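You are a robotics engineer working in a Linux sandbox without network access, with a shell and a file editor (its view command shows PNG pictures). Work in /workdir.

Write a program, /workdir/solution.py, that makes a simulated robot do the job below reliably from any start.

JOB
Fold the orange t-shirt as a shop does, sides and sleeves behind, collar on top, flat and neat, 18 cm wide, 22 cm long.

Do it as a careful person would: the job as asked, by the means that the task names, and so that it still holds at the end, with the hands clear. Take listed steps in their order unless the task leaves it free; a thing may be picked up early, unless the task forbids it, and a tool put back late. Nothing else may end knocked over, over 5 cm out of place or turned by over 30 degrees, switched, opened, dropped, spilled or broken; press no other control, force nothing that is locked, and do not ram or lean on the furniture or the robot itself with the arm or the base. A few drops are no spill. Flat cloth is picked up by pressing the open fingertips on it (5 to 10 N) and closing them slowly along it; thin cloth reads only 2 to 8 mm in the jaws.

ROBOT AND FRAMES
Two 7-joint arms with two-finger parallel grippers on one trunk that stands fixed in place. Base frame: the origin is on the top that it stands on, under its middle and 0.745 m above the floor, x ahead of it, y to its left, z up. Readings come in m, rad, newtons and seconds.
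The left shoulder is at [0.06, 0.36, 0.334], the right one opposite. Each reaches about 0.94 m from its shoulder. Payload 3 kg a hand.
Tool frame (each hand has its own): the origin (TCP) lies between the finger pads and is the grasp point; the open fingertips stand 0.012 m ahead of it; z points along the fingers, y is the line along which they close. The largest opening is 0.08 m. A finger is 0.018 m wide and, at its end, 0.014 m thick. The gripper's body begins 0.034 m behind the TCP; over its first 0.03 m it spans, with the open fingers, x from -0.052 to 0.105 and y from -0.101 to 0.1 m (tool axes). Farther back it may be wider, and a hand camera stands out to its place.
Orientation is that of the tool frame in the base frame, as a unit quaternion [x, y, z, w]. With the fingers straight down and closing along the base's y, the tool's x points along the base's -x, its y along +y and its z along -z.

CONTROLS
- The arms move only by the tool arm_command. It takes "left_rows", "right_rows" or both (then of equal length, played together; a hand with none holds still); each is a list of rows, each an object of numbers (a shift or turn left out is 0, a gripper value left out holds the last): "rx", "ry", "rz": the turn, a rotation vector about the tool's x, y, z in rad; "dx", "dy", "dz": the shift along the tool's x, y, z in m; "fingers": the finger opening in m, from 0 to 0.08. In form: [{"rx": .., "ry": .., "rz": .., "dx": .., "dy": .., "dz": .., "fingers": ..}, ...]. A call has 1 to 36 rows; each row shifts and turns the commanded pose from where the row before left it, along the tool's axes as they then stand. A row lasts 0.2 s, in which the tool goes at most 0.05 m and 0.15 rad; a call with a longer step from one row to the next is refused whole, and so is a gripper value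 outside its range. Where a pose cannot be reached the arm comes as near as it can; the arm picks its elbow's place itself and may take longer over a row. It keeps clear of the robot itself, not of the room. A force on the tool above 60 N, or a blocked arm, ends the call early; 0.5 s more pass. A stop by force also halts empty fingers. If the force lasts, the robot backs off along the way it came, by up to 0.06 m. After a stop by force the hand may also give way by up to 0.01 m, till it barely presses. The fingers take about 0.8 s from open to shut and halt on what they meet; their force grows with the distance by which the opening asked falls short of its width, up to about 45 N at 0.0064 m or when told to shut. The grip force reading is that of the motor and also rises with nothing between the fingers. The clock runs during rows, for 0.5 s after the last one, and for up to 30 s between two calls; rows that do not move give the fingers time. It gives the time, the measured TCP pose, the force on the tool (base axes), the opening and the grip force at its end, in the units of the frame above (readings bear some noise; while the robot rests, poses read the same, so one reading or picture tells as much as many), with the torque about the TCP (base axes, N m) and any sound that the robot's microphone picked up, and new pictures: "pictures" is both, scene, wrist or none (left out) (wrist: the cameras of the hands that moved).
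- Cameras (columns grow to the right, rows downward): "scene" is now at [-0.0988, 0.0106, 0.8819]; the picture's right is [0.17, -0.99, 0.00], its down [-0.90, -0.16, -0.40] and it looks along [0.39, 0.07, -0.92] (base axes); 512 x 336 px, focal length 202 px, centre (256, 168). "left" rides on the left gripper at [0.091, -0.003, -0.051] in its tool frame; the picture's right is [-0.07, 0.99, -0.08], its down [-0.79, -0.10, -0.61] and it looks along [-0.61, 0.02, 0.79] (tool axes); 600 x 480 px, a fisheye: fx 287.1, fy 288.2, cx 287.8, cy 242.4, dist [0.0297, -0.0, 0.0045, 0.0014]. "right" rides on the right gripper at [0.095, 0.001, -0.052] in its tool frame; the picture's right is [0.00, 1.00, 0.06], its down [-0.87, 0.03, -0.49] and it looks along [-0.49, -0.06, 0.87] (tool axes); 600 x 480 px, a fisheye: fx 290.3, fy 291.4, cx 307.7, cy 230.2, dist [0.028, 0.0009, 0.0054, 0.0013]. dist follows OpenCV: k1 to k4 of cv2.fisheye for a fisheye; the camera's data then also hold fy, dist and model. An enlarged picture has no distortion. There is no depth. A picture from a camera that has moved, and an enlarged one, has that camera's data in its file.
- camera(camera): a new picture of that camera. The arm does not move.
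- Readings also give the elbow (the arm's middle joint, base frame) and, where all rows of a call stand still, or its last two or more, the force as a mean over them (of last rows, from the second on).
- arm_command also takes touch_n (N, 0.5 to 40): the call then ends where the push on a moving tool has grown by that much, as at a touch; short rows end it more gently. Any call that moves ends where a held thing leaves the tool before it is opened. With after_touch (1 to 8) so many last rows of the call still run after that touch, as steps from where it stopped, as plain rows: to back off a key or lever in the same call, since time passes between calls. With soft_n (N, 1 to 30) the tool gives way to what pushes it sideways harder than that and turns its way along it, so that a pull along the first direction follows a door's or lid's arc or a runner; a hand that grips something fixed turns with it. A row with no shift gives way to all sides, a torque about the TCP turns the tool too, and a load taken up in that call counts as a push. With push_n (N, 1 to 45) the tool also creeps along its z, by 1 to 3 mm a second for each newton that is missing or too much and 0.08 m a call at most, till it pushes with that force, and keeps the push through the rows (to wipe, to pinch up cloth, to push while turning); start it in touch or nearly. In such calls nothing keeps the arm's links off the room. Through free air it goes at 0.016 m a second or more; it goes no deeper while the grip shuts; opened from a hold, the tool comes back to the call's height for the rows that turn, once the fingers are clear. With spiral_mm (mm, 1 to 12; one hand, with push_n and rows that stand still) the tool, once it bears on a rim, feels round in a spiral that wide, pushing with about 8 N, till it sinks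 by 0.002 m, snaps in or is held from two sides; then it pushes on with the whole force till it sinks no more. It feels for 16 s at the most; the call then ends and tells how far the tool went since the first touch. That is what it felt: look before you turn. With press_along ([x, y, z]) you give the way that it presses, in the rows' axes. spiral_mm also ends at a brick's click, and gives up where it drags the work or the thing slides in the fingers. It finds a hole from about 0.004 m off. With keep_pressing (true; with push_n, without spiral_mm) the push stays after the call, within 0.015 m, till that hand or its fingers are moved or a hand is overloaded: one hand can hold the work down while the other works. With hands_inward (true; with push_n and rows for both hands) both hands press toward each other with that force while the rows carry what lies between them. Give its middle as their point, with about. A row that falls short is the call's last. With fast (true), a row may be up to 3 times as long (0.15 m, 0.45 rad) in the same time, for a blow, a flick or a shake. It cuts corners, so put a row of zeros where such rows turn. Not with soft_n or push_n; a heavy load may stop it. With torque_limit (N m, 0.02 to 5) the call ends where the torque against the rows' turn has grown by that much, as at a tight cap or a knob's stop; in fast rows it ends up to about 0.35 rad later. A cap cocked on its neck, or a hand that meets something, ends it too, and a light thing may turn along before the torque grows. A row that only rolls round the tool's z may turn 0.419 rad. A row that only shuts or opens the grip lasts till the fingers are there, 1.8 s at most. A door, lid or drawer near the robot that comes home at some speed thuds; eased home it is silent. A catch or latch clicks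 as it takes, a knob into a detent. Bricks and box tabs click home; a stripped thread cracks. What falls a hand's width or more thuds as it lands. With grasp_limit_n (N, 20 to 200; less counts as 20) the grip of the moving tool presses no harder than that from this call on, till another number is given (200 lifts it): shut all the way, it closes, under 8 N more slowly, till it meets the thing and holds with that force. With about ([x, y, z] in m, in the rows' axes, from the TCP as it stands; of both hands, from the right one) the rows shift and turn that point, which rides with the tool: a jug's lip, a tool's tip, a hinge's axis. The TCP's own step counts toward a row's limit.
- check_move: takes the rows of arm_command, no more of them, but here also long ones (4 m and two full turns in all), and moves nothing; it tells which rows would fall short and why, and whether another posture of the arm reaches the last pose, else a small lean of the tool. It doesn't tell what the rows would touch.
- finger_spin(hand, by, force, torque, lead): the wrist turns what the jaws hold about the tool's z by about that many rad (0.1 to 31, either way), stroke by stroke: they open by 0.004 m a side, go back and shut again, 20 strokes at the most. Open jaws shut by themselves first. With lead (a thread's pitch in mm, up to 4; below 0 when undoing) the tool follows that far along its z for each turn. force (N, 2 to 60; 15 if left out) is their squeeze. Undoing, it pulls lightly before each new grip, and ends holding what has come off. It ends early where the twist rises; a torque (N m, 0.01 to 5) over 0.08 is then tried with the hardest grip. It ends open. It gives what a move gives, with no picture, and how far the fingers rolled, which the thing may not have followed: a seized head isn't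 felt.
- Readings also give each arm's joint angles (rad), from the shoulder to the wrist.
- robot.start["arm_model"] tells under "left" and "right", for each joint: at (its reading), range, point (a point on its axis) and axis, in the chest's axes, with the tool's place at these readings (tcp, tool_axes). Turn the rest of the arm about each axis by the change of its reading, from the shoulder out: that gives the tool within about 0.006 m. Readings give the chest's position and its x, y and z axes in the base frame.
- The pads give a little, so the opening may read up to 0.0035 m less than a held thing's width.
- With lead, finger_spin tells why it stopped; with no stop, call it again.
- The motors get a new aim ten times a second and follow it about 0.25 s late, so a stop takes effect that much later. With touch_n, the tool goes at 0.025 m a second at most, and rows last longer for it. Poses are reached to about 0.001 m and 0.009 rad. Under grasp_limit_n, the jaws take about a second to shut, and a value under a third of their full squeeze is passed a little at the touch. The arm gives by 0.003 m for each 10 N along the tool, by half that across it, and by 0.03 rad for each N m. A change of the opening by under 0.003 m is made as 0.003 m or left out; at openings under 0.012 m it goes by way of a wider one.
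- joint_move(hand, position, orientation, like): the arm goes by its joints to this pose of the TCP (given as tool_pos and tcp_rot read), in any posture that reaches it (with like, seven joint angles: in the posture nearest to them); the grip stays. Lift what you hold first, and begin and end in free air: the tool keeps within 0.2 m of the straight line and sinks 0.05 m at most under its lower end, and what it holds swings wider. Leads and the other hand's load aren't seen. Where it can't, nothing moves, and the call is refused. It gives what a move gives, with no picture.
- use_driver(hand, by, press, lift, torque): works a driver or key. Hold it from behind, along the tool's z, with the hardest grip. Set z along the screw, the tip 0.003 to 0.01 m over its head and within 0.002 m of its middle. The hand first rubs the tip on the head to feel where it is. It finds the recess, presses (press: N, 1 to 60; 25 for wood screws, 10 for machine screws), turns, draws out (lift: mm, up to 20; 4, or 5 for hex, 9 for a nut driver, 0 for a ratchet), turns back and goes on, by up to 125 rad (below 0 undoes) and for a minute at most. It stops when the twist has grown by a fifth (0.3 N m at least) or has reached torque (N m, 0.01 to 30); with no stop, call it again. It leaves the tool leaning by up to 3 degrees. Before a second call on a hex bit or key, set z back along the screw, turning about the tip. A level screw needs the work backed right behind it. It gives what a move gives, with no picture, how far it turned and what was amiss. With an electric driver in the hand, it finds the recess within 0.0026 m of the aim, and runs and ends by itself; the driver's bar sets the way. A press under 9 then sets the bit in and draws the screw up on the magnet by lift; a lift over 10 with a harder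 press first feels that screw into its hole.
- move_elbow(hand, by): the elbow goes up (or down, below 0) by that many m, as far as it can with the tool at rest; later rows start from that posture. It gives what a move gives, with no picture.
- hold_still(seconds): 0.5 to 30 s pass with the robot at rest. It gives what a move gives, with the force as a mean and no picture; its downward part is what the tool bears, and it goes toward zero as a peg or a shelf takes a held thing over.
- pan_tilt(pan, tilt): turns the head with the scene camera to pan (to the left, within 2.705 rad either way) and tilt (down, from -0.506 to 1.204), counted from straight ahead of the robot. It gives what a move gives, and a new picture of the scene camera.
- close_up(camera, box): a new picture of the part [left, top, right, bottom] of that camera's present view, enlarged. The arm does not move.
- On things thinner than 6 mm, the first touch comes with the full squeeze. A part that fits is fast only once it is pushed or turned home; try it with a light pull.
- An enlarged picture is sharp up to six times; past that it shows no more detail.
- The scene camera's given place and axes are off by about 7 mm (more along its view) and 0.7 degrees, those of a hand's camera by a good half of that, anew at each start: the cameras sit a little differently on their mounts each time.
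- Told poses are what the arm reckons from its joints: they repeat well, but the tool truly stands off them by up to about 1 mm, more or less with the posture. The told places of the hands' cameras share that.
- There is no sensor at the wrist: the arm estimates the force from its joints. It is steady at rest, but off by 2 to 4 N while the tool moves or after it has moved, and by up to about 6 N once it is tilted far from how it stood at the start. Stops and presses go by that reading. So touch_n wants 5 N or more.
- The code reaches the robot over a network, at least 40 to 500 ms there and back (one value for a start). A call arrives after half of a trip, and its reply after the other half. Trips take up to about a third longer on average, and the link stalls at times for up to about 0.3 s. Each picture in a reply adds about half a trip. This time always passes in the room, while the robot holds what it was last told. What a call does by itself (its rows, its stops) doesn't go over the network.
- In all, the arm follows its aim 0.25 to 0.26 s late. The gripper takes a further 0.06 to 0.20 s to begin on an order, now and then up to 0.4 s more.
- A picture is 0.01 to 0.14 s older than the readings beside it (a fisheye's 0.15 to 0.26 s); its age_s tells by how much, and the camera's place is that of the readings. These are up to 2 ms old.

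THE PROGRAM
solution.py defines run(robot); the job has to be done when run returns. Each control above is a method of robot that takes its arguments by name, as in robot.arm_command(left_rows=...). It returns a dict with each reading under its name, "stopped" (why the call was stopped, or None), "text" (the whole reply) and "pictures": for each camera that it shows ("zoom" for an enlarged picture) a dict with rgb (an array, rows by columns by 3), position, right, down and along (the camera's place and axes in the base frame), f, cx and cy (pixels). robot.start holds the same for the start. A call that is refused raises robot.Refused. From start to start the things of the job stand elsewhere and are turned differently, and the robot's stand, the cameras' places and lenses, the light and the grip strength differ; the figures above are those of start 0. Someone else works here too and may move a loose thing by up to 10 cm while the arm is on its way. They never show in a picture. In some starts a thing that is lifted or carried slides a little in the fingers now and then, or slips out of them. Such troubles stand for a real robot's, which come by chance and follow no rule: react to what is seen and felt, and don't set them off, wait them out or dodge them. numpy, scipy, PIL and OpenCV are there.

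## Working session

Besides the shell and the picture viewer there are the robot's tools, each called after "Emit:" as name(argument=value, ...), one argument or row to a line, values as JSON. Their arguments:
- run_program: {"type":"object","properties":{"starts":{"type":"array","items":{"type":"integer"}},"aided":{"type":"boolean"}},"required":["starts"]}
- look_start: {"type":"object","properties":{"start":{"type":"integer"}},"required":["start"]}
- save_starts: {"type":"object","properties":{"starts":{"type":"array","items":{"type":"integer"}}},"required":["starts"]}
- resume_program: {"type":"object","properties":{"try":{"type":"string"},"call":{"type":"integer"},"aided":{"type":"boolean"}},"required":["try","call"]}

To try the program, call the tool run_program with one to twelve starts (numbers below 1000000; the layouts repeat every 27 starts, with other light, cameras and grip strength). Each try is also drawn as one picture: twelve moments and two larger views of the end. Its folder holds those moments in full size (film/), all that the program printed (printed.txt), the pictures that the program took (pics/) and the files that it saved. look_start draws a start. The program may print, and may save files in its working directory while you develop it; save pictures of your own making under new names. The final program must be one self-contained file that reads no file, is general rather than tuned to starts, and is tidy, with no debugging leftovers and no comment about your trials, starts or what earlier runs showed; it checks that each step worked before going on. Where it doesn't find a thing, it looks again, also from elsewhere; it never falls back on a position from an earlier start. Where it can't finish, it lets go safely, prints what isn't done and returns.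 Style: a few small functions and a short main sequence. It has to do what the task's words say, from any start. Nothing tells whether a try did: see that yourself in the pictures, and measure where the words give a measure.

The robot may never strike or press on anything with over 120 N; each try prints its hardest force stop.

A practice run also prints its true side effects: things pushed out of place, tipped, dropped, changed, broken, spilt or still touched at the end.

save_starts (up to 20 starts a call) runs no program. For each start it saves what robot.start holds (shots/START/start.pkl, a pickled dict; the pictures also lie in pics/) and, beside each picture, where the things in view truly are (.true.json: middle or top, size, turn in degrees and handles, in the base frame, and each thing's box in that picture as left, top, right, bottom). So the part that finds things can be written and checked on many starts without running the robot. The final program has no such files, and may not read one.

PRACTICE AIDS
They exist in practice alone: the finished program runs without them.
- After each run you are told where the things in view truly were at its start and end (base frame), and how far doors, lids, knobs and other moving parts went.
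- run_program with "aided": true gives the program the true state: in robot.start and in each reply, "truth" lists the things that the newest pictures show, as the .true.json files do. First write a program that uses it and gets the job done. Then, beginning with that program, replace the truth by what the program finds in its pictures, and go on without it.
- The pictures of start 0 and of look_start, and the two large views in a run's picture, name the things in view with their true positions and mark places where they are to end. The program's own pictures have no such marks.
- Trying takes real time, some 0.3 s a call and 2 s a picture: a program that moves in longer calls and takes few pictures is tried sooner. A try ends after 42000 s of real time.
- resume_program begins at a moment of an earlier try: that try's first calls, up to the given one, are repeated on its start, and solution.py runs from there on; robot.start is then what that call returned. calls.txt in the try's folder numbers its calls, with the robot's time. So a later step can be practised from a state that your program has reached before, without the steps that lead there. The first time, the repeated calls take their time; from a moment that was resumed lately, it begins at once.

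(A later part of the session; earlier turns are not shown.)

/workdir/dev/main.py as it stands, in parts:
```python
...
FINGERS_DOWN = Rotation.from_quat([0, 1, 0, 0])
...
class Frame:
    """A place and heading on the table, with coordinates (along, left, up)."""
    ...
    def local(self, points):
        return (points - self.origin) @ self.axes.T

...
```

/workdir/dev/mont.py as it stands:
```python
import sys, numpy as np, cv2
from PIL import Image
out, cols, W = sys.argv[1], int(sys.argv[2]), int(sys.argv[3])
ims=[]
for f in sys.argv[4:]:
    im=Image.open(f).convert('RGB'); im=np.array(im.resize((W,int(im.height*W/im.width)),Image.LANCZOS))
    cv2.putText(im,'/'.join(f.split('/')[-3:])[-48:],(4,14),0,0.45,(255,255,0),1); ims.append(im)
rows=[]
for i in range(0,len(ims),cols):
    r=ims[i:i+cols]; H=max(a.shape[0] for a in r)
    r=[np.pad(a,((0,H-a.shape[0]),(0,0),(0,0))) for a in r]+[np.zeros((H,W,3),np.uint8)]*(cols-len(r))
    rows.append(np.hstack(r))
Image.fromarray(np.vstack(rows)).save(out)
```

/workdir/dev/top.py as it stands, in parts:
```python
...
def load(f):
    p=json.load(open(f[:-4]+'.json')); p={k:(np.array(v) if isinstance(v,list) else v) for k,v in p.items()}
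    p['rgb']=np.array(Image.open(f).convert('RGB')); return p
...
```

```bash
cd /workdir; for s in 1 6 10 18 26; do echo == $s; grep -E "SURVEY|SPOT|MEASURE" runs/018_start$s/log.txt | cut -c1-200 | sed 's/mount.*corner/corner/'; grep -B2 '  !' runs/018_start$s/log.txt | cut -c1-300 | tail -4; n=$(grep -B1 'out of reach' runs/018_start$s/log.txt | grep -o '^#[0-9]*' | head -1); grep "^$n " runs/018_start$s/joints.txt; done; python dev/mont.py dev/m.png 4 400 runs/018_start{0,1,2,6,8,10,12,13,16,18,25,26}/mid.png;  python dev/mont.py dev/m1.png 4 400 runs/018_start{0,2,8,12,13,16,25}/final.png
```

```text
== 1
SURVEY [ 0.313   0.091  -0.0047] ang 7.9 scale 0.994 corner [ 0.684 -0.195] 1.9 shift [0.046 0.   ]
SURVEY [ 0.3574  0.0913 -0.012 ] ang 8.2 scale 1.007 corner [ 0.694 -0.194] 2.3 shift [0. 0.]
SPOT [ 0.5678  0.0861 -0.0089] ang 2.3
MEASURE [ 0.308  0.071 -0.009] ang 3.4 lo [  -3. -228.] hi [236. 228.] rel [-131.   -4.] 1.1
#41 hover/take_side t=106.9 real=400  l [0.4972, -0.0037, 0.2298] F[1.2, 0.9, -0.4] w0.0405 | r [0.3282, -0.2694, 0.3587] F[-1.5, -0.7, -0.2] w0.0401
#42 hover/take_side t=110.0 real=402  l [0.4972, -0.0036, 0.2298] F[1.3, 0.8, -0.5] w0.0405 | r [0.3292, -0.0662, 0.2566] F[-1.3, -2.5, -0.2] w0.0401
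     ! right hand out of reach, approached as far as the arm can: row 12 (row 12: the arm would meet the other arm; short by 0.024 m and 0.122 rad)
#42 [-1.653, -0.361, 2.26, 1.998, 0.424, 1.072, -2.695] [0.335, -0.445, 0.541, 2.707, 0.215, 0.749, 0.326] [0.137, 0.205, 0.611] [-0.0221, -0.344, 0.65]
== 6
SURVEY [ 0.4547  0.177  -0.0023] ang 8.2 scale 0.993 corner [ 0.743 -0.016] 5.9 shift [0.    0.068]
SURVEY [0.4566 0.2442 0.0008] ang 8.6 scale 0.981 corner [ 0.741 -0.009] 6.3 shift [0. 0.]
SPOT [ 0.579   0.2596 -0.0062] ang 6.3
MEASURE [ 0.333  0.234 -0.006] ang 6.4 lo [  -2. -211.] hi [229. 226.] rel [-118.    2.] 0.1
#41 hover/take_side t=112.5 real=432  l [0.5238, 0.1707, 0.2353] F[-0.1, 3.0, -0.5] w0.0399 | r [0.3299, -0.2697, 0.3594] F[0.5, 1.1, 1.4] w0.0401
#42 hover/take_side t=116.0 real=435  l [0.5238, 0.1708, 0.2353] F[-0.1, 2.9, -0.4] w0.0399 | r [0.3562, 0.1273, 0.2416] F[-1.7, 0.0, -0.1] w0.0401
     ! right hand out of reach, approached as far as the arm can: row 14 (row 14: the arm would meet the other arm; short by 0.016 m and 0.052 rad)
#42 [-0.698, 0.113, 1.075, 2.243, -0.028, 0.979, -2.635] [0.565, 0.155, 0.489, 2.162, -0.258, 0.773, 1.033] [0.1639, 0.352, 0.644] [0.141, -0.2631, 0.6349]
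== 10
SURVEY [0.3224 0.0582 0.0041] ang -0.2 scale 0.994 corner [ 0.678 -0.231] -4.1 shift [0.    0.026]
SURVEY [0.3217 0.0843 0.0099] ang -0.1 scale 0.971 corner [ 0.671 -0.226] -4.2 shift [0. 0.]
SPOT [ 0.5774  0.0717 -0.0092] ang -4.2
MEASURE [ 0.337  0.09  -0.009] ang -4.9 lo [  -2. -225.] hi [224. 222.] rel [-111.    1.] -0.7
#41 hover/take_side t=110.4 real=375  l [0.5145, -0.0098, 0.2287] F[1.0, -0.1, -0.3] w0.0403 | r [0.3298, -0.2702, 0.3582] F[-0.8, 2.3, -1.8] w0.0403
#42 hover/take_side t=113.4 real=377  l [0.5145, -0.0098, 0.2289] F[0.9, -0.1, -0.4] w0.0403 | r [0.3393, -0.0808, 0.2688] F[-0.4, 0.9, -2.0] w0.0403
     ! right hand out of reach, approached as far as the arm can: row 11 (row 11: the arm would meet the other arm; short by 0.011 m and 0.07 rad)
#42 [-1.719, -0.421, 2.304, 1.915, 0.433, 1.115, -2.838] [0.356, -0.463, 0.468, 2.693, 0.175, 0.803, 0.241] [0.147, 0.1919, 0.6001] [-0.0232, -0.3508, 0.65]
== 18
SURVEY [ 0.3899  0.25   -0.0016] ang 1.1 scale 1.004 corner [ 0.703 -0.024] 5.2 shift [0. 0.]
SPOT [ 0.5631  0.2493 -0.0082] ang 5.2
MEASURE [ 0.311  0.225 -0.008] ang 5.3 lo [  -3. -226.] hi [234. 228.] rel [-123.   -1.] 0.2
#28 hover/take_side t=76.2 real=359  l [0.5005, 0.1567, 0.2317] F[-0.9, 0.4, 0.7] w0.0400 | r [0.3277, -0.2687, 0.3603] F[-1.1, -0.7, 0.1] w0.0400
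#29 hover/take_side t=79.4 real=362  l [0.5005, 0.157, 0.2318] F[-1.0, 0.7, 1.2] w0.0400 | r [0.3333, 0.1009, 0.2452] F[0.7, -0.1, 0.0] w0.0400
     ! right hand out of reach, approached as far as the arm can: row 13 (row 13: the arm would meet the other arm; short by 0.017 m and 0.052 rad)
#29 [-0.122, 0.019, 0.534, 2.302, 0.077, 0.96, -2.688] [0.337, 0.058, 0.724, 2.274, -0.213, 0.764, 0.972] [0.141, 0.3281, 0.649] [0.1173, -0.2821, 0.6459]
== 26
SURVEY [ 0.3168  0.0775 -0.0017] ang 0.5 scale 0.996 corner [ 0.636 -0.184] -0.0 shift [0.025 0.028]
SURVEY [3.429e-01 1.054e-01 2.000e-04] ang 0.4 scale 0.991 corner [ 0.635 -0.177] 0.0 shift [0. 0.]
SPOT [ 0.5203  0.1076 -0.0077] ang 0.0
MEASURE [ 0.27   0.107 -0.008] ang 0.4 lo [  -3. -226.] hi [226. 227.] rel [-120.   -0.] 0.3
#41 hover/take_side t=128.2 real=482  l [0.4546, 0.0224, 0.2319] F[1.1, -1.1, 0.1] w0.0405 | r [0.3285, -0.27, 0.3584] F[-1.1, 0.9, 0.3] w0.0403
#42 hover/take_side t=131.2 real=484  l [0.4545, 0.0224, 0.2319] F[1.0, -1.1, 0.0] w0.0405 | r [0.3016, -0.0922, 0.2797] F[-0.5, -0.8, -0.8] w0.0403
     ! right hand out of reach, approached as far as the arm can: row 10 (row 10: the arm would meet the other arm; short by 0.014 m and 0.07 rad)
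#42 [-1.134, -0.525, 1.723, 2.155, 0.67, 1.145, -2.916] [0.374, -0.62, 0.503, 2.761, 0.279, 0.897, 0.019] [0.062, 0.1721, 0.6008] [-0.0709, -0.369, 0.6332]
```

View /workdir/dev/m.png

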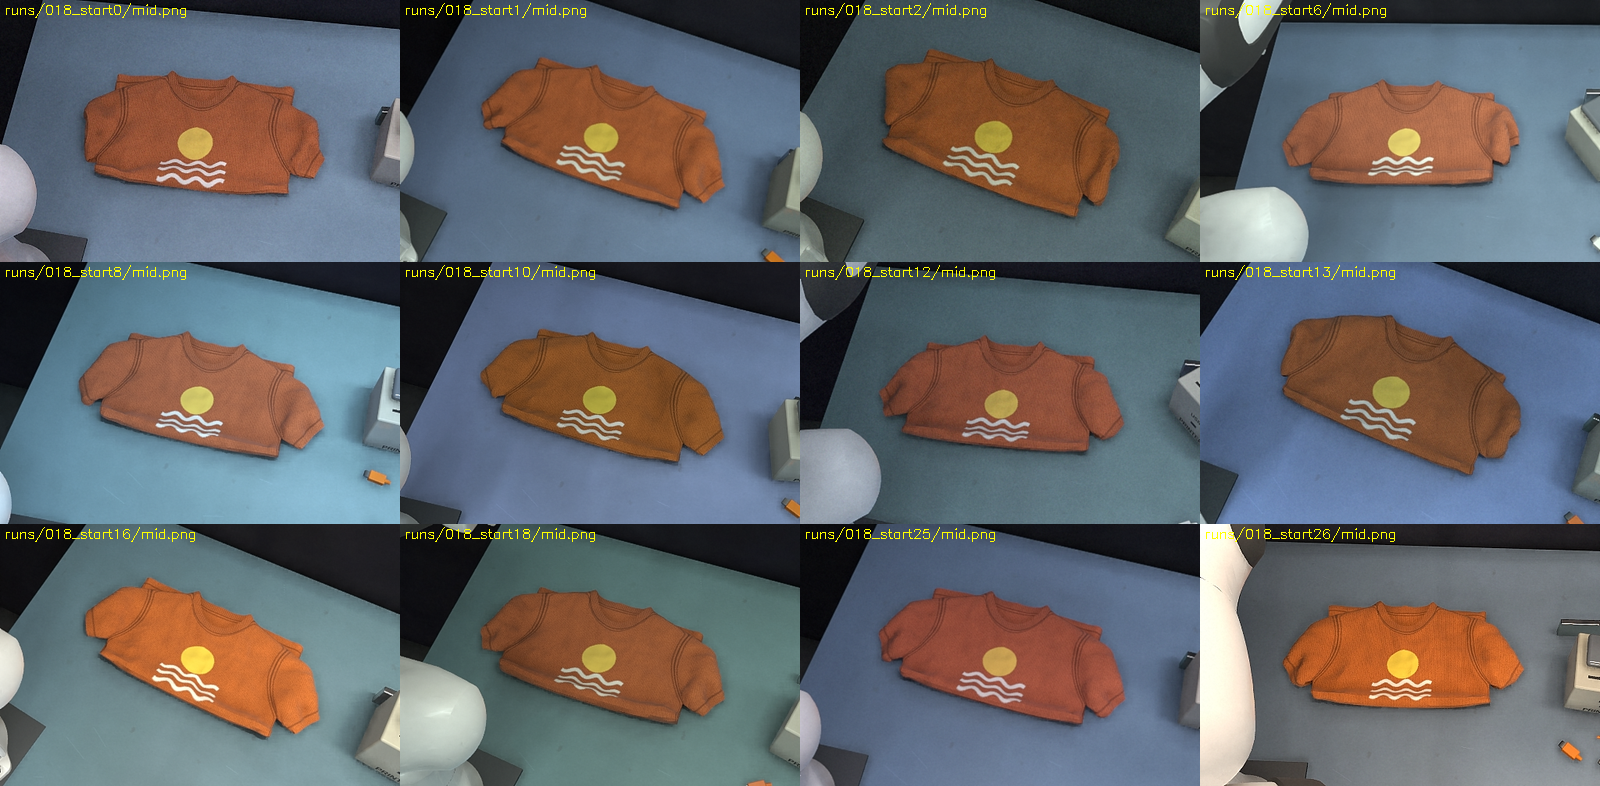

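View /workdir/dev/m1.png

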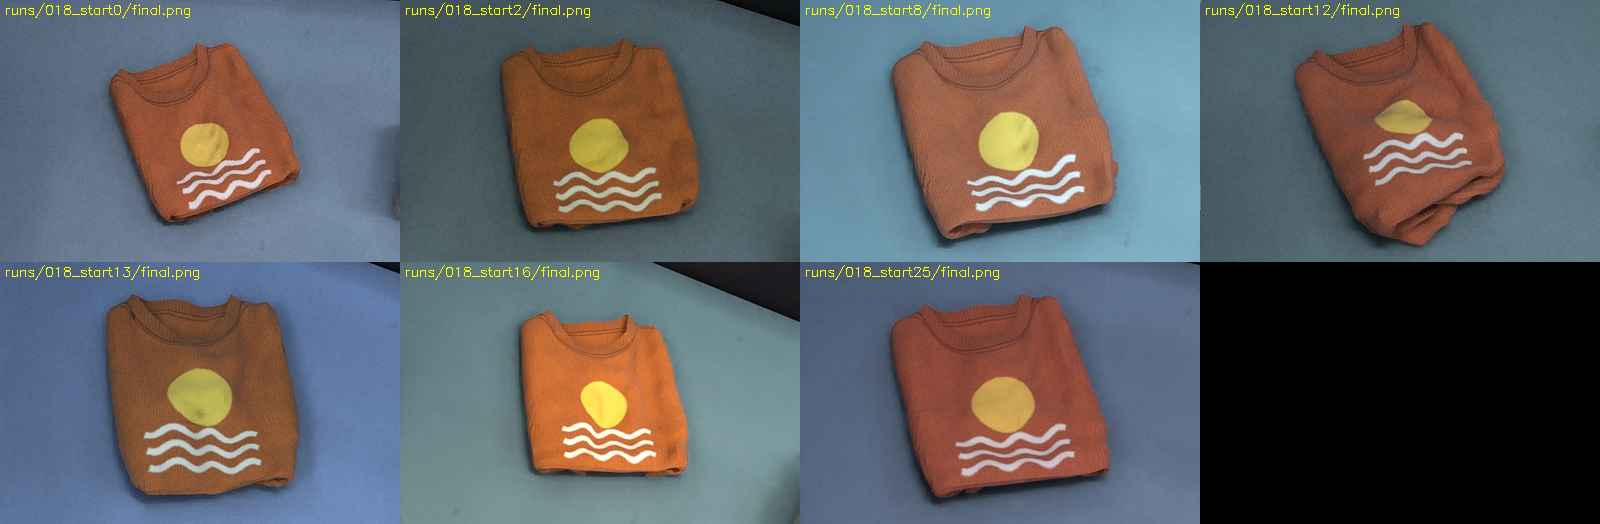

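```bash
cd /workdir; cat > dev/sm.py <<'EOF'
import sys,re,json,glob,numpy as np
sys.path.insert(0,'dev')
from main import Frame
def res(R):
    T=[json.loads(l) for l in open(R+'/truth.jsonl')]; t=T[-1]; z0=T[0]['neck'][2]-0.001
    c=np.array(t['corners'])[:,:2]; ctr=c.mean(0); n=np.array(t['neck'][:2])-ctr
    e=[c[1]-c[0],c[2]-c[1]]; k=int(abs(e[1]@n)/np.linalg.norm(e[1])>abs(e[0]@n)/np.linalg.norm(e[0])); d=e[k]*np.sign(e[k]@n)
    F=Frame(np.r_[ctr,z0],np.arctan2(d[1],d[0])); L=lambda p: str(np.round(1000*F.local(np.array(p))).astype(int).tolist()).replace(' ','')
    return 'W %.0f L %.0f top %.0f ang %.0f neck %s own %s'%(1000*np.linalg.norm(e[1-k]),1000*np.linalg.norm(e[k]),1000*(t['top_z']-z0),np.degrees(F.angle),L(t['neck']),L(t['own_corners']))
for R in sorted(glob.glob(f'runs/{sys.argv[1]}_start*'),key=lambda r:int(r.split('start')[-1])):
    log=open(R+'/log.txt').read()
    W=lambda key:['/'.join('%.1f'%(1000*float(w)) for w in re.findall(r' w(0\.\d+)',l)) for l in log.split('\n') if re.match(r'#\d+ '+key,l)]
    pr=open(R+'/printed.txt').read()
    print(R.split('_')[-1], 'pinch',W('pinch'),'end',W('carry')[-1:], 'half',re.findall(r'MEASURE.*?hi \[\s*(\d+)',log)[:1],'said',re.findall(r'(\d+\.\d) cm',pr), re.findall('not folded as asked: (.*)',pr))
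    try: print('    ',res(R))
    except Exception as e: pass
EOF
python dev/sm.py 018; sed -n '/take_side/,$p' runs/018_start12/log.txt | cut -c1-230 | head -40
```

```text
start0 pinch ['3.6/4.4', '7.2/6.2'] end ['6.8/5.9'] half ['224'] said ['19.0', '22.7'] []
     W 165 L 214 top 34 ang 30 neck [101,12,8] own [[85,-2,1],[96,-14,1],[13,36,8],[-7,-57,0]]
start1 pinch ['3.6/4.2'] end ['3.6/4.2'] half ['236'] said [] ['a place is out of reach.']
     W 399 L 173 top 26 ang -9 neck [91,20,4] own [[51,178,0],[115,-141,0],[11,-182,0],[-56,165,0]]
start2 pinch ['3.2/4.0', '6.0/4.4'] end ['4.4/4.2'] half ['229'] said ['19.5', '23.1'] []
     W 164 L 204 top 37 ang 32 neck [106,-1,10] own [[90,-8,0],[98,-36,1],[16,17,10],[7,-59,0]]
start6 pinch ['4.2/4.2'] end ['2.9/4.2'] half ['229'] said [] ['a place is out of reach.']
     W 371 L 172 top 32 ang -8 neck [103,20,5] own [[49,171,1],[130,-147,1],[45,-203,1],[-54,169,1]]
start8 pinch ['6.0/4.1', '5.3/3.9'] end ['5.1/3.7'] half ['231'] said ['19.3', '23.0'] []
     W 161 L 204 top 43 ang 26 neck [111,-12,15] own [[99,8,1],[101,-29,1],[9,8,16],[16,-52,1]]
start10 pinch ['3.4/3.4'] end ['3.4/3.4'] half ['224'] said [] ['a place is out of reach.']
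     W 424 L 153 top 26 ang -28 neck [89,42,5] own [[17,182,1],[119,-121,9],[56,-176,0],[-89,162,0]]
start12 pinch ['5.0/5.1', '3.3/6.5'] end ['3.3/4.0'] half ['223'] said ['20.8', '24.9'] ['it does not have the size asked for.']
     W 147 L 236 top 55 ang 38 neck [111,-16,1] own [[-22,-58,6],[-9,22,14],[35,30,9],[4,-63,0]]
start13 pinch ['3.5/4.0', '4.6/5.0'] end ['4.5/4.7'] half ['225'] said ['18.6', '23.5'] []
     W 139 L 220 top 41 ang 28 neck [112,-4,5] own [[62,-23,1],[76,-5,4],[19,33,9],[3,-60,0]]
start16 pinch ['4.0/4.0', '7.2/4.3'] end ['6.8/4.3'] half ['231'] said ['19.7', '23.5'] []
     W 171 L 209 top 36 ang 32 neck [108,3,9] own [[85,-12,1],[99,-28,0],[15,31,20],[-3,-36,0]]
start18 pinch ['4.0/4.3'] end ['4.0/3.0'] half ['234'] said [] ['a place is out of reach.']
     W 406 L 169 top 26 ang -10 neck [93,26,1] own [[37,176,1],[118,-138,1],[34,-186,0],[-60,167,0]]
start25 pinch ['4.2/3.4', '6.3/7.4'] end ['5.1/7.0'] half ['227'] said ['19.2', '22.8'] []
     W 168 L 203 top 40 ang 26 neck [108,-11,13] own [[94,6,1],[99,-18,0],[14,38,8],[17,-54,0]]
start26 pinch ['6.0/3.2'] end ['3.5/3.2'] half ['226'] said [] ['a place is out of reach.']
     W 365 L 170 top 29 ang -15 neck [94,20,6] own [[54,156,5],[128,-136,1],[31,-191,0],[-68,171,0]]
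#39 measure/take_side t=105.4 real=452  l [0.4848, 0.2176, 0.3227] F[-1.4, -0.1, 0.1] w0.0400 | r [0.3319, -0.2705, 0.3617] F[-0.2, -1.8, -0.9] w0.0404
#40 picture/rim/measure/take_side t=106.3 real=453  l [0.4847, 0.2176, 0.3228] F[-1.5, 0.1, 0.0] w0.0400 | r [0.3319, -0.2705, 0.3617] F[-0.1, -1.8, -0.9] w0.0404
MEASURE [ 0.337  0.2   -0.006] ang 5.1 lo [  -5. -213.] hi [223. 222.] rel [-120.   -3.] -0.4
   LOCAL own [[198, 166, 3], [201, -158, 3], [92, -173, 2], [91, 190, 2]] neck [212, 2, 9] corners [[198, 166, 3], [30, 203, 9], [0, -162, 22], [201, -158, 3]] top 29
#41 hover/take_side t=112.3 real=457  l [0.5271, 0.1311, 0.2329] F[-0.4, 0.4, 0.1] w0.0400 | r [0.3319, -0.2705, 0.3617] F[-0.2, -1.9, -0.9] w0.0404
#42 hover/take_side t=116.0 real=459  l [0.5271, 0.1311, 0.233] F[-0.8, 0.3, 0.0] w0.0400 | r [0.359, 0.1148, 0.2339] F[3.6, 0.6, 0.5] w0.0404
#43 hover/take_side t=118.2 real=460  l [0.5266, 0.1307, 0.0428] F[-1.6, 0.3, -0.3] w0.0400 | r [0.3599, 0.1148, 0.0442] F[2.6, 2.5, -1.0] w0.0404
#44 picture/take_side t=119.1 real=462  l [0.5268, 0.1309, 0.0431] F[-1.5, 0.3, -0.4] w0.0400 | r [0.3597, 0.1144, 0.0439] F[1.7, 1.3, 0.3] w0.0404
#45 to_height/touch/pinch/take_side t=122.2 real=474 touch l [0.5279, 0.1309, 0.0129] F[-1.0, 1.0, 3.4] w0.0400 | r [0.3597, 0.1144, 0.0439] F[1.7, 1.2, 0.1] w0.0404
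#46 to_height/touch/pinch/take_side t=125.2 real=499 touch l [0.5279, 0.131, 0.0134] F[-0.3, 0.7, 2.5] w0.0400 | r [0.3596, 0.115, 0.014] F[3.2, 0.1, 2.0] w0.0404
#47 pinch/take_side t=132.5 real=585  l [0.5278, 0.1305, 0.0126] F[-0.9, 2.8, 7.5] w0.0033 | r [0.3606, 0.1144, 0.0133] F[2.6, 2.5, 7.0] w0.0065
     own [[0.523, 0.364, -0.003], [0.551, 0.066, 0.001], [0.446, 0.039, -0.004], [0.41, 0.395, -0.004]] neck [0.549, 0.201, 0.002] top 0.02 corners [[0.348, 0.387, 0.005], [0.346, 0.059, 0.016], [0.551, 0.066, 0.001], [0.523, 0.36
SPOT [ 0.4506  0.1683 -0.0031] ang 34.1
#48 carry/fold_sides t=136.9 real=634  l [0.522, 0.1959, 0.2918] F[-2.3, 0.3, -0.6] w0.0033 | r [0.3528, 0.1829, 0.2902] F[3.7, -0.2, -0.7] w0.0040
     own [[0.443, 0.209, -0.003], [0.435, 0.151, 0.12], [0.464, 0.16, 0.149], [0.466, 0.265, -0.004]] neck [0.546, 0.193, 0.211] top 0.294 corners [[0.558, 0.211, 0.264], [0.305, 0.238, 0.042], [0.352, 0.134, 0.246], [0.561, 0.193
#49 carry/fold_sides t=140.1 real=660  l [0.568, 0.1261, 0.3694] F[-1.7, 0.6, 0.6] w0.0033 | r [0.4297, 0.0332, 0.3729] F[1.8, -0.8, -1.1] w0.0040
     own [[0.491, 0.062, 0.061], [0.512, 0.045, 0.2], [0.534, 0.064, 0.227], [0.497, 0.103, 0.042]] neck [0.589, 0.138, 0.287] top 0.374 corners [[0.591, 0.157, 0.341], [0.355, 0.057, 0.126], [0.411, 0.001, 0.3], [0.596, 0.137, 0.
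#50 carry/fold_sides t=144.6 real=696  l [0.4352, 0.3222, 0.1632] F[-0.1, -1.1, 0.5] w0.0033 | r [0.2969, 0.2258, 0.1633] F[1.0, 0.5, -1.1] w0.0040
     own [[0.458, 0.1, 0.003], [0.401, 0.199, 0.013], [0.413, 0.244, 0.025], [0.482, 0.113, -0.003]] neck [0.455, 0.336, 0.081] top 0.166 corners [[0.458, 0.354, 0.135], [0.274, 0.225, 0.126], [0.304, 0.108, -0.004], [0.477, 0.102
#51 carry/fold_sides t=146.5 real=708  l [0.4594, 0.2858, 0.1929] F[-1.9, 0.3, -0.3] w0.0033 | r [0.3213, 0.1906, 0.1937] F[3.8, 0.0, 0.5] w0.0040
     own [[0.458, 0.101, 0.002], [0.409, 0.191, 0.025], [0.427, 0.223, 0.05], [0.482, 0.113, -0.003]] neck [0.472, 0.308, 0.111] top 0.196 corners [[0.294, 0.192, 0.134], [0.304, 0.107, -0.004], [0.476, 0.103, -0.001], [0.481, 0.3
#52 carry/fold_sides t=150.2 real=737  l [0.5557, 0.1443, 0.0315] F[-0.7, 1.1, 1.6] w0.0033 | r [0.4193, 0.0478, 0.0337] F[2.0, 1.8, 0.8] w0.0040
     own [[0.463, 0.095, 0.001], [0.423, 0.166, 0.01], [0.453, 0.2, 0.006], [0.485, 0.109, -0.004]] neck [0.541, 0.21, -0.003] top 0.051 corners [[0.487, 0.28, 0.001], [0.304, 0.132, 0.035], [0.394, 0.03, 0.008], [0.57, 0.132, 0.0
#53 release/fold_sides t=151.5 real=747  l [0.5555, 0.1443, 0.0315] F[-0.4, 1.3, 1.5] w0.0283 | r [0.4191, 0.048, 0.0337] F[1.9, 1.3, 0.8] w0.0281
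#54 release/fold_sides t=153.4 real=755  l [0.562, 0.1359, 0.0817] F[-0.4, 0.3, -0.9] w0.0283 | r [0.4246, 0.0398, 0.0837] F[1.7, 2.0, -1.6] w0.0281
#55 to_height/park/release/fold_sides t=155.6 real=757  l [0.5615, 0.135, 0.2968] F[-0.2, 0.4, -0.3] w0.0404 | r [0.4239, 0.0415, 0.3001] F[0.9, 1.4, -0.9] w0.0400
#56 park/release/fold_sides t=158.7 real=758  l [0.5616, 0.1347, 0.2967] F[-0.4, -0.3, 0.0] w0.0404 | r [0.3322, -0.2697, 0.361] F[2.0, 0.1, -1.4] w0.0400
#57 park/release/fold_sides t=161.8 real=760  l [0.3607, 0.36, 0.3618] F[-1.6, -0.3, 0.4] w0.0404 | r [0.3324, -0.2696, 0.361] F[1.7, 1.5, -2.3] w0.0400
#58 measure/check t=166.7 real=763  l [0.4765, 0.1857, 0.3282] F[-0.2, 0.2, 0.0] w0.0404 | r [0.3324, -0.2697, 0.361] F[1.8, 1.3, -2.4] w0.0400
#59 picture/rim/measure/check t=167.5 real=764  l [0.4764, 0.1859, 0.3283] F[-0.3, 0.3, 0.0] w0.0404 | r [0.3324, -0.2696, 0.361] F[1.8, 1.4, -2.3] w0.0400
MEASURE [ 0.341  0.087 -0.003] ang 48.2 lo [  -5. -137.] hi [245.  71.] rel [-136.   -6.] 14.0
   LOCAL own [[87, -84, 5], [113, -7, 13], [158, -7, 8], [111, -93, -1]] neck [225, -65, 0] corners [[241, 20, 2], [9, 61, 36], [1, -86, 16], [224, -116, 12]] top 54
#60 to_height/park/check t=169.3 real=765  l [0.4763, 0.1855, 0.301] F[0.1, 0.2, 0.0] w0.0404 | r [0.3325, -0.2699, 0.3016] F[1.9, 1.8, 2.4] w0.0400
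#61 park/check t=171.0 real=766  l [0.4764, 0.1856, 0.3011] F[0.1, 0.2, -0.1] w0.0404 | r [0.3323, -0.2699, 0.3618] F[2.4, 0.7, 0.0] w0.0400
#62 park/check t=175.9 real=769  l [0.361, 0.3602, 0.3615] F[-0.6, -0.2, 0.2] w0.0404 | r [0.3324, -0.2699, 0.3617] F[2.8, 0.5, -0.2] w0.0400
#63 let_go/_run_code t=176.8 real=770  l [0.361, 0.3602, 0.3615] F[-0.6, -0.2, 0.3] w0.0404 | r [0.3323, -0.27, 0.3617] F[2.8, 0.3, -0.2] w0.0400
#64 to_height/let_go t=178.3 real=770  l [0.361, 0.3602, 0.3614] F[-0.6, -0.1, 0.2] w0.0404 | r [0.3323, -0.2699, 0.3617] F[2.7, 0.5, -0.2] w0.0400
#65 to_height/let_go t=179.8 real=771  l [0.361, 0.3602, 0.3614] F[-0.6, -0.1, 0.3] w0.0404 | r [0.3323, -0.2699, 0.3617] F[2.8, 0.4, -0.1] w0.0400
```

```bash
cd /workdir; for s in 0 2 8 12 13 16 25; do n=$(grep 'hover/take_side' runs/018_start$s/log.txt | sed -n 2p | grep -o '^#[0-9]*'); echo $s $(grep "^$n " runs/018_start$s/log.txt | grep -o '[lr] \[[^]]*\]'); grep "^$n " runs/018_start$s/joints.txt; done; for s in 4 7 9 19; do grep -E "^#28 " runs/017_start$s/joints.txt; done; cat runs/018_start10/joints.txt | cut -c1-60 | awk 'NR%2==1'; python - <<'EOF'
import pickle
d=pickle.load(open('/workdir/shots/0/start.pkl','rb'))
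print(d['arm_model']['left'])
EOF
```

```text
0 l [0.4649, 0.0413, 0.2337] r [0.2997, 0.0317, 0.2331]
#42 [-0.578, 0.258, 1.248, 2.21, -0.175, 0.969, -2.306] [0.035, -0.283, 1.033, 2.543, 0.185, 0.679, 0.853] [0.1909, 0.3519, 0.633] [0.0099, -0.291, 0.649]
2 l [0.4588, 0.0397, 0.2276] r [0.2919, 0.0434, 0.2299]
#42 [-0.398, 0.178, 1.066, 2.224, -0.082, 0.951, -2.442] [-0.002, -0.257, 1.094, 2.519, 0.15, 0.686, 1.0] [0.176, 0.3301, 0.638] [0.0169, -0.2871, 0.649]
8 l [0.5262, 0.0009, 0.2343] r [0.3577, 0.01, 0.2318]
#29 [-0.138, 0.421, 0.848, 1.913, -0.258, 1.082, -2.374] [-0.065, -0.188, 0.993, 2.503, 0.054, 0.656, 0.937] [0.2461, 0.3229, 0.6] [0.0489, -0.29, 0.6531]
12 l [0.5271, 0.1311, 0.233] r [0.359, 0.1148, 0.2339]
#42 [-0.796, 0.351, 1.279, 2.169, -0.3, 1.023, -2.388] [0.108, 0.216, 0.944, 2.19, -0.433, 0.787, 1.244] [0.208, 0.398, 0.6231] [0.167, -0.281, 0.6321]
13 l [0.47, -0.006, 0.2298] r [0.3014, 0.0054, 0.2293]
#29 [-0.487, 0.585, 1.302, 2.056, -0.525, 1.103, -2.115] [0.386, -0.25, 0.649, 2.613, 0.019, 0.658, 1.072] [0.2678, 0.3801, 0.5849] [0.0279, -0.319, 0.6559]
16 l [0.5199, 0.0242, 0.2361] r [0.3552, 0.0112, 0.238]
#42 [-0.499, 0.578, 1.229, 1.983, -0.489, 1.114, -2.107] [0.176, -0.173, 0.754, 2.515, -0.007, 0.648, 0.871] [0.269, 0.3859, 0.584] [0.055, -0.3029, 0.6559]
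25 l [0.4699, -0.0075, 0.2325] r [0.3021, 0.0032, 0.2334]
#29 [-0.225, 0.319, 0.977, 2.075, -0.199, 1.012, -2.347] [0.136, -0.335, 0.906, 2.609, 0.206, 0.686, 0.934] [0.215, 0.325, 0.62] [-0.004, -0.3031, 0.649]
#28 [-0.054, 0.368, 0.764, 1.946, -0.211, 1.07, -2.51] [0.337, -0.084, 0.639, 2.454, -0.138, 0.703, 1.264] [0.232, 0.3122, 0.6069] [0.081, -0.3009, 0.6549]
#28 [-0.143, 0.283, 0.77, 2.049, -0.14, 1.021, -2.517] [0.12, -0.026, 0.88, 2.403, -0.18, 0.696, 1.203] [0.212, 0.324, 0.6211] [0.0959, -0.2918, 0.6508]
#28 [-0.278, 0.557, 1.077, 1.878, -0.44, 1.148, -2.306] [0.229, -0.173, 0.714, 2.506, -0.033, 0.705, 1.103] [0.2718, 0.3451, 0.582] [0.0551, -0.306, 0.6561]
#28 [-0.344, 0.4, 0.99, 1.997, -0.284, 1.07, -2.442] [0.471, 0.01, 0.508, 2.354, -0.209, 0.719, 1.223] [0.2379, 0.351, 0.608] [0.1091, -0.29, 0.649]
#1 [-0.086, -0.122, 0.021, 2.426, 0.003, 0.838, -0.068] [0.4
#4 [0.719, -0.417, 0.058, 2.403, 0.023, 1.157, -2.379] [0.47
#6 [0.209, -0.853, 0.656, 2.56, 0.49, 1.347, 0.559] [0.476, 
#8 [-0.112, -0.344, 0.846, 2.517, 0.332, 0.887, 0.489] [0.47
#10 [0.471, 0.37, -0.012, 2.773, -0.738, -0.002, -0.374] [0.
#12 [0.131, -0.731, 0.424, 2.773, 0.318, 1.075, -1.274] [0.4
#14 [-0.079, -0.834, 0.063, 2.721, 0.051, 1.255, -1.627] [0.
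#17 [0.506, -0.483, 0.202, 2.454, 0.098, 1.164, -2.494] [0.4
#19 [0.007, -1.054, 0.738, 2.597, 0.627, 1.478, 0.36] [0.476
#21 [-0.401, -0.578, 1.075, 2.548, 0.611, 0.986, 0.227] [0.4
#23 [0.058, -0.792, 0.475, 2.939, 0.403, 0.976, -1.4] [0.681
#25 [-0.188, 0.161, 0.414, 2.943, -0.906, 0.084, -0.442] [0.
#27 [0.087, 0.374, 0.077, 2.766, -1.522, 0.03, 0.113] [0.757
#29 [-0.405, -0.278, 0.93, 2.878, 0.49, 0.482, -1.504] [0.53
#31 [-0.119, 0.342, 0.274, 2.766, -1.101, 0.103, -0.4] [0.70
#33 [-0.529, 0.098, 0.82, 2.929, -0.452, 0.166, -0.904] [0.6
#35 [-0.264, -0.855, 0.656, 2.768, 0.522, 1.169, -1.658] [0.
#39 [-1.096, -0.565, 1.461, 2.053, 0.616, 1.428, 0.045] [0.4
#41 [-1.719, -0.421, 2.304, 1.915, 0.433, 1.115, -2.838] [0.
#43 [-1.719, -0.421, 2.304, 1.915, 0.433, 1.115, -2.838] [0.
#45 [-1.702, -0.393, 2.281, 1.895, 0.407, 1.155, -2.819] [0.
{'at': [-0.38746, -0.36495, -0.02199, 2.6344, -0.01012, 0.87057, -0.40265], 'range': [[-2.86234, 2.86234], [-1.72788, 1.72788], [-2.86234, 2.86234], [0.10472, 3.03687], [-2.86234, 2.86234], [-0.57596, 3.12414], [-3.64774, 2.07694]], 'point': [[0.06, 0.36, 0.0], [0.06, 0.36, 0.0], [-0.0444, 0.3174, 0.2952], [0.0262, 0.3482, 0.3247], [0.3454, 0.4846, 0.1408], [0.3454, 0.4846, 0.1408], [0.4265, 0.5191, 0.034]], 'axis': [[0.0, 0.0, -1.0], [-0.3779, 0.9258, 0.0], [0.3305, 0.1349, -0.9341], [-0.3969, 0.9178, -0.0079], [-0.7048, -0.2992, 0.6432], [-0.3909, 0.9204, -0.0001], [-0.0015, -0.0005, 1.0]], 'slides': [False, False, False, False, False, False, False], 'tcp': [0.4267, 0.5191, -0.066], 'tool_axes': [[-1.0, 0.001, -0.0015], [0.001, 1.0, 0.0005], [0.0015, 0.0005, -1.0]]}
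```

```bash
cd /workdir; cat > dev/fk.py <<'EOF'
import pickle,numpy as np,sys
sys.path.insert(0,'/workdir/dev')
from scipy.spatial.transform import Rotation as Ro
from scipy.optimize import least_squares
from main import FINGERS_DOWN
M=pickle.load(open('/workdir/shots/0/start.pkl','rb'))['arm_model']
def fk(h,q):
    m=M[h]; P=np.array(m['point']+[m['tcp']]); A=np.array(m['axis']+m['tool_axes'])
    for i in range(7):
        r=Ro.from_rotvec(A[i]*(q[i]-m['at'][i])); P[i+1:]=r.apply(P[i+1:]-P[i])+P[i]; A[i+1:]=r.apply(A[i+1:])
    return P+[0,0,0.334],A
def ik(h,pose,q0,fix):
    Rt=Ro.from_euler('zyx',pose[3:])*FINGERS_DOWN
    def f(q):
        P,A=fk(h,q); return np.r_[P[-1]-pose[:3],0.3*(Ro.from_matrix(A[-3:].T)*Rt.inv()).as_rotvec(),0.3*(q[fix[0]]-fix[1])]
    r=least_squares(f,q0); return r.x,r.cost
if __name__=='__main__':
  for h,pose,q0,vals in (('left',[0.5,0.1,0.24,-np.pi,0.15,0],[-0.5,0.55,1.2,2,-0.5,1.1,-2.1],(0.3,0.5,0.7,0.9,1.1)),
                  ('left',[0.36,0.36,0.36,-np.pi/2,0,0],[0,-0.85,0,2.7,0,1.2,-1.6],(-0.83,-0.9,-1.0)),
                  ('right',[0.33,0.1,0.24,0,-0.15,0],[1.5,0.2,-0.5,2.3,0,0.7,1],(0.05,0.15,0.3,0.5))):
    for v in vals:
        q,c=ik(h,np.array(pose),q0,(1,v)); q0=q; P,A=fk(h,q); print(h,np.round(q,2),'%.0e'%c,'elbow',np.round(P[3],2),'wrist',np.round(P[4],2))
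EOF
python dev/fk.py; for s in 0 2 8 12 13 16 25; do grep -m1 LOCAL runs/018_start$s/log.txt | cut -c1-100; done; grep -h "ERR" runs/018_start*/log.txt | tr '\n' ' '
```

```text
left [-0.79  0.3   1.34  2.2  -0.25  1.02 -2.43] 1e-23 elbow [0.2  0.38 0.63] wrist [0.46 0.16 0.45]
left [-0.87  0.5   1.46  2.18 -0.47  1.08 -2.27] 1e-25 elbow [0.23 0.43 0.61] wrist [0.47 0.17 0.45]
left [-0.89  0.7   1.53  2.16 -0.66  1.18 -2.14] 8e-17 elbow [0.25 0.47 0.57] wrist [0.48 0.17 0.45]
left [-0.89  0.9   1.59  2.14 -0.83  1.3  -2.02] 4e-18 elbow [0.28 0.5  0.53] wrist [0.49 0.18 0.45]
left [-0.87  1.1   1.65  2.12 -0.98  1.44 -1.93] 8e-19 elbow [0.3  0.52 0.48] wrist [0.5  0.18 0.45]
left [-0.   -0.83  0.    2.72  0.    1.26 -1.57] 2e-07 elbow [-0.12  0.36  0.61] wrist [0.27 0.36 0.57]
left [ 0.46 -0.9  -0.38  2.71 -0.31  1.31 -1.27] 6e-22 elbow [-0.11  0.48  0.59] wrist [0.28 0.39 0.57]
left [ 0.71 -1.   -0.57  2.69 -0.48  1.39 -1.1 ] 7e-22 elbow [-0.08  0.54  0.56] wrist [0.28 0.4  0.57]
right [ 1.5   0.05 -0.44  2.29 -0.16  0.74  1.18] 1e-25 elbow [ 0.1  -0.27  0.65] wrist [0.27 0.02 0.44]
right [ 2.33  0.15 -1.27  2.29  0.02  0.73  1.06] 9e-25 elbow [ 0.07 -0.25  0.64] wrist [0.26 0.02 0.44]
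right [ 2.48  0.3  -1.43  2.29  0.24  0.75  0.89] 1e-21 elbow [ 0.03 -0.23  0.63] wrist [0.24 0.03 0.44]
right [ 2.52  0.5  -1.49  2.27  0.51  0.82  0.71] 3e-28 elbow [-0.02 -0.2   0.61] wrist [0.23 0.04 0.43]
   LOCAL own [[200, 156, 4], [205, -159, 3], [113, -177, 2], [91, 170, 2]] neck [207, 6, 9] corners 
   LOCAL own [[203, 172, 4], [211, -151, 4], [104, -161, 3], [144, 183, 3]] neck [216, 11, 8] corner
   LOCAL own [[204, 163, 3], [204, -163, 3], [99, -201, 2], [105, 176, 2]] neck [215, -2, 9] corners
   LOCAL own [[198, 166, 3], [201, -158, 3], [92, -173, 2], [91, 190, 2]] neck [212, 2, 9] corners [
   LOCAL own [[158, 151, 9], [190, -162, 3], [108, -175, 3], [100, 175, 3]] neck [212, 4, 9] corners
   LOCAL own [[211, 162, 3], [209, -162, 3], [101, -188, 2], [101, 188, 2]] neck [214, 4, 8] corners
   LOCAL own [[207, 162, 3], [205, -165, 3], [100, -186, 2], [102, 190, 2]] neck [214, 0, 7] corners
   ERR [223.5  -1.2   2.4] 0.01    ERR [222.5  -1.6  -0.7] 0.15    ERR [223.1  -0.4   1.3] -0.11    ERR [222.1   0.5  -6. ] 0.19    ERR [ 2.224e+02 -2.000e-01  9.600e+00] 0.21    ERR [ 2.187e+02 -2.000e-01  1.540e+01] -0.11    ERR [222.8   0.3   2.8] 0.11    ERR [217.6  -0.9   9.8] -0.14    ERR [ 2.224e+02 -1.000e-01  7.200e+00] -0.10    ERR [2.226e+02 3.000e-01 2.000e-01] -0.10    ERR [221.2  -1.5  -3.3] -0.22    ERR [222.9  -0.6   3.4] -0.21    ERR [224.   -0.9   0.7] 0.07    ERR [220.9  -3.7  -1.7] -0.36    ERR [223.8   0.4  -0.6] 0.17    ERR [ 2.223e+02 -2.000e-01  2.800e+00] -0.03    ERR [221.9  -0.7   3.7] -0.00    ERR [ 2.229e+02 -1.200e+00  2.000e-01] -0.06    ERR [2.212e+02 2.000e-01 2.800e+00] -0.12    ERR [223.1  -0.5   6.3] 0.10 
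```

```bash
cd /workdir; for s in 10 6; do sed -n '/SURVEY/,/hover/p' runs/018_start$s/log.txt | grep -v "survey/" | cut -c1-190 | head -16; ls runs/018_start$s/pics/*.png | xargs -n1 basename | tr '\n' ' '; done; python dev/mont.py dev/m.png 4 400 $(for s in 10 6 12; do ls runs/018_start$s/pics/*left.png | sed -n '3p;5p;6p;8p'; done) $(for s in 12 0 2 16; do ls runs/018_start$s/pics/*left.png | sed -n '10p'; done)
```

```text
SURVEY [0.3224 0.0582 0.0041] ang -0.2 scale 0.994 mount [-0.001, -0.0015, -0.0006, -0.0028, 0.0106, -0.0035] corner [ 0.678 -0.231] -4.1 shift [0.    0.026]
   ERR [ 2.224e+02 -2.000e-01  9.600e+00] 0.21
#9 slide/take_waist t=26.4 real=20  l [0.3362, 0.158, 0.0443] F[0.1, 0.1, 1.5] w0.0802 | r [0.33, -0.2697, 0.3598] F[0.7, 0.9, -1.1] w0.0399
#10 to_height/touch/slide/take_waist t=29.8 real=32 touch l [0.3373, 0.1582, 0.0073] F[0.3, -1.5, 3.0] w0.0802 | r [0.33, -0.2696, 0.3598] F[0.8, 0.9, -1.1] w0.0399
#11 slide/take_waist t=32.0 real=55  l [0.3364, 0.1836, 0.007] F[1.6, -2.4, 6.3] w0.0802 | r [0.3299, -0.2696, 0.3598] F[0.8, 0.8, -1.0] w0.0399
     own [[0.1, 0.248, -0.006], [0.103, -0.085, -0.004], [0.442, -0.17, -0.004], [0.447, 0.334, -0.005]] neck [0.533, 0.081, -0.006] top 0.001 corners [[0.447, 0.334, -0.005], [0.1, 0.248, -
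#12 to_height/park/slide/take_waist t=35.0 real=65  l [0.3366, 0.1849, 0.2986] F[-0.8, -0.9, -2.4] w0.0399 | r [0.3302, -0.2696, 0.2996] F[0.8, 0.9, 1.4] w0.0399
     own [[0.103, 0.251, -0.006], [0.103, -0.082, -0.005], [0.444, -0.168, -0.005], [0.444, 0.335, -0.005]] neck [0.531, 0.084, -0.006] top 0.001 corners [[0.444, 0.335, -0.005], [0.103, 0.2
#13 park/slide/take_waist t=36.8 real=66  l [0.3367, 0.1848, 0.2983] F[-0.8, -0.9, -2.4] w0.0399 | r [0.3299, -0.2693, 0.3597] F[0.7, 1.7, -0.7] w0.0399
#14 park/slide/take_waist t=39.2 real=68  l [0.3603, 0.361, 0.3586] F[-1.4, -2.4, -0.5] w0.0399 | r [0.3299, -0.2693, 0.3598] F[0.7, 1.6, -0.5] w0.0399
SURVEY [0.3217 0.0843 0.0099] ang -0.1 scale 0.971 mount [-0.0002, -0.0024, 0.0011, -0.0072, 0.0078, 0.0004] corner [ 0.671 -0.226] -4.2 shift [0. 0.]
   ERR [ 2.187e+02 -2.000e-01  1.540e+01] -0.11
#22 hover/take_waist t=59.1 real=84  l [0.3214, 0.2253, 0.2492] F[0.6, -2.2, 0.2] w0.0399 | r [0.3299, -0.2693, 0.3598] F[0.6, 1.3, -0.7] w0.0399
000_left.png 000_right.png 000_scene.png 002_scene.png 005_left.png 008_left.png 010_left.png 020_scene.png 022_left.png 025_left.png 027_left.png 033_left.png 049_scene.png 050_zoom.png 052_left.png 061_scene.png 062_zoom.png SURVEY [ 0.4547  0.177  -0.0023] ang 8.2 scale 0.993 mount [0.0026, 0.0013, 0.0015, -0.0003, 0.0085, -0.0051] corner [ 0.743 -0.016] 5.9 shift [0.    0.068]
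   ERR [ 2.229e+02 -1.200e+00  2.000e-01] -0.06
#9 slide/take_waist t=26.3 real=21  l [0.4679, 0.2785, 0.0379] F[0.9, -0.1, -2.1] w0.0800 | r [0.3298, -0.2702, 0.3594] F[0.9, 1.2, 0.8] w0.0399
#10 to_height/touch/slide/take_waist t=29.2 real=30 touch l [0.4688, 0.2784, 0.01] F[-0.7, 1.0, 0.4] w0.0800 | r [0.3298, -0.2701, 0.3594] F[0.9, 1.3, 0.4] w0.0399
#11 slide/take_waist t=32.4 real=60  l [0.4703, 0.3469, 0.0094] F[-0.1, -0.7, 6.8] w0.0800 | r [0.3297, -0.2701, 0.3594] F[0.9, 1.3, 0.5] w0.0399
     own [[0.212, 0.375, -0.003], [0.265, 0.046, -0.001], [0.613, 0.013, -0.001], [0.542, 0.512, -0.002]] neck [0.665, 0.275, -0.003] top 0.004 corners [[0.542, 0.512, -0.002], [0.212, 0.375
#12 to_height/park/slide/take_waist t=35.1 real=70  l [0.4693, 0.3477, 0.2973] F[-1.3, 0.8, -1.8] w0.0399 | r [0.3298, -0.2701, 0.2993] F[-1.5, -1.4, 2.1] w0.0399
#13 park/slide/take_waist t=36.9 real=72  l [0.4694, 0.3477, 0.297] F[-1.3, 0.9, -1.8] w0.0399 | r [0.33, -0.2703, 0.3595] F[1.6, -1.0, 1.0] w0.0399
#14 park/slide/take_waist t=38.9 real=73  l [0.3586, 0.362, 0.357] F[-0.7, 2.1, -2.4] w0.0399 | r [0.33, -0.2703, 0.3592] F[1.6, -0.9, 0.9] w0.0399
SURVEY [0.4566 0.2442 0.0008] ang 8.6 scale 0.981 mount [0.0039, 0.0007, 0.0024, -0.0023, 0.0058, -0.0077] corner [ 0.741 -0.009] 6.3 shift [0. 0.]
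   ERR [2.212e+02 2.000e-01 2.800e+00] -0.12
#22 hover/take_waist t=58.4 real=88  l [0.436, 0.3822, 0.2416] F[0.0, 0.5, -2.2] w0.0399 | r [0.33, -0.2703, 0.3592] F[1.6, -1.0, 1.0] w0.0399
000_left.png 000_right.png 000_scene.png 002_scene.png 005_left.png 008_left.png 010_left.png 020_scene.png 022_left.png 025_left.png 027_left.png 033_left.png 050_scene.png 051_zoom.png 053_left.png 062_scene.png 063_zoom.png 
```

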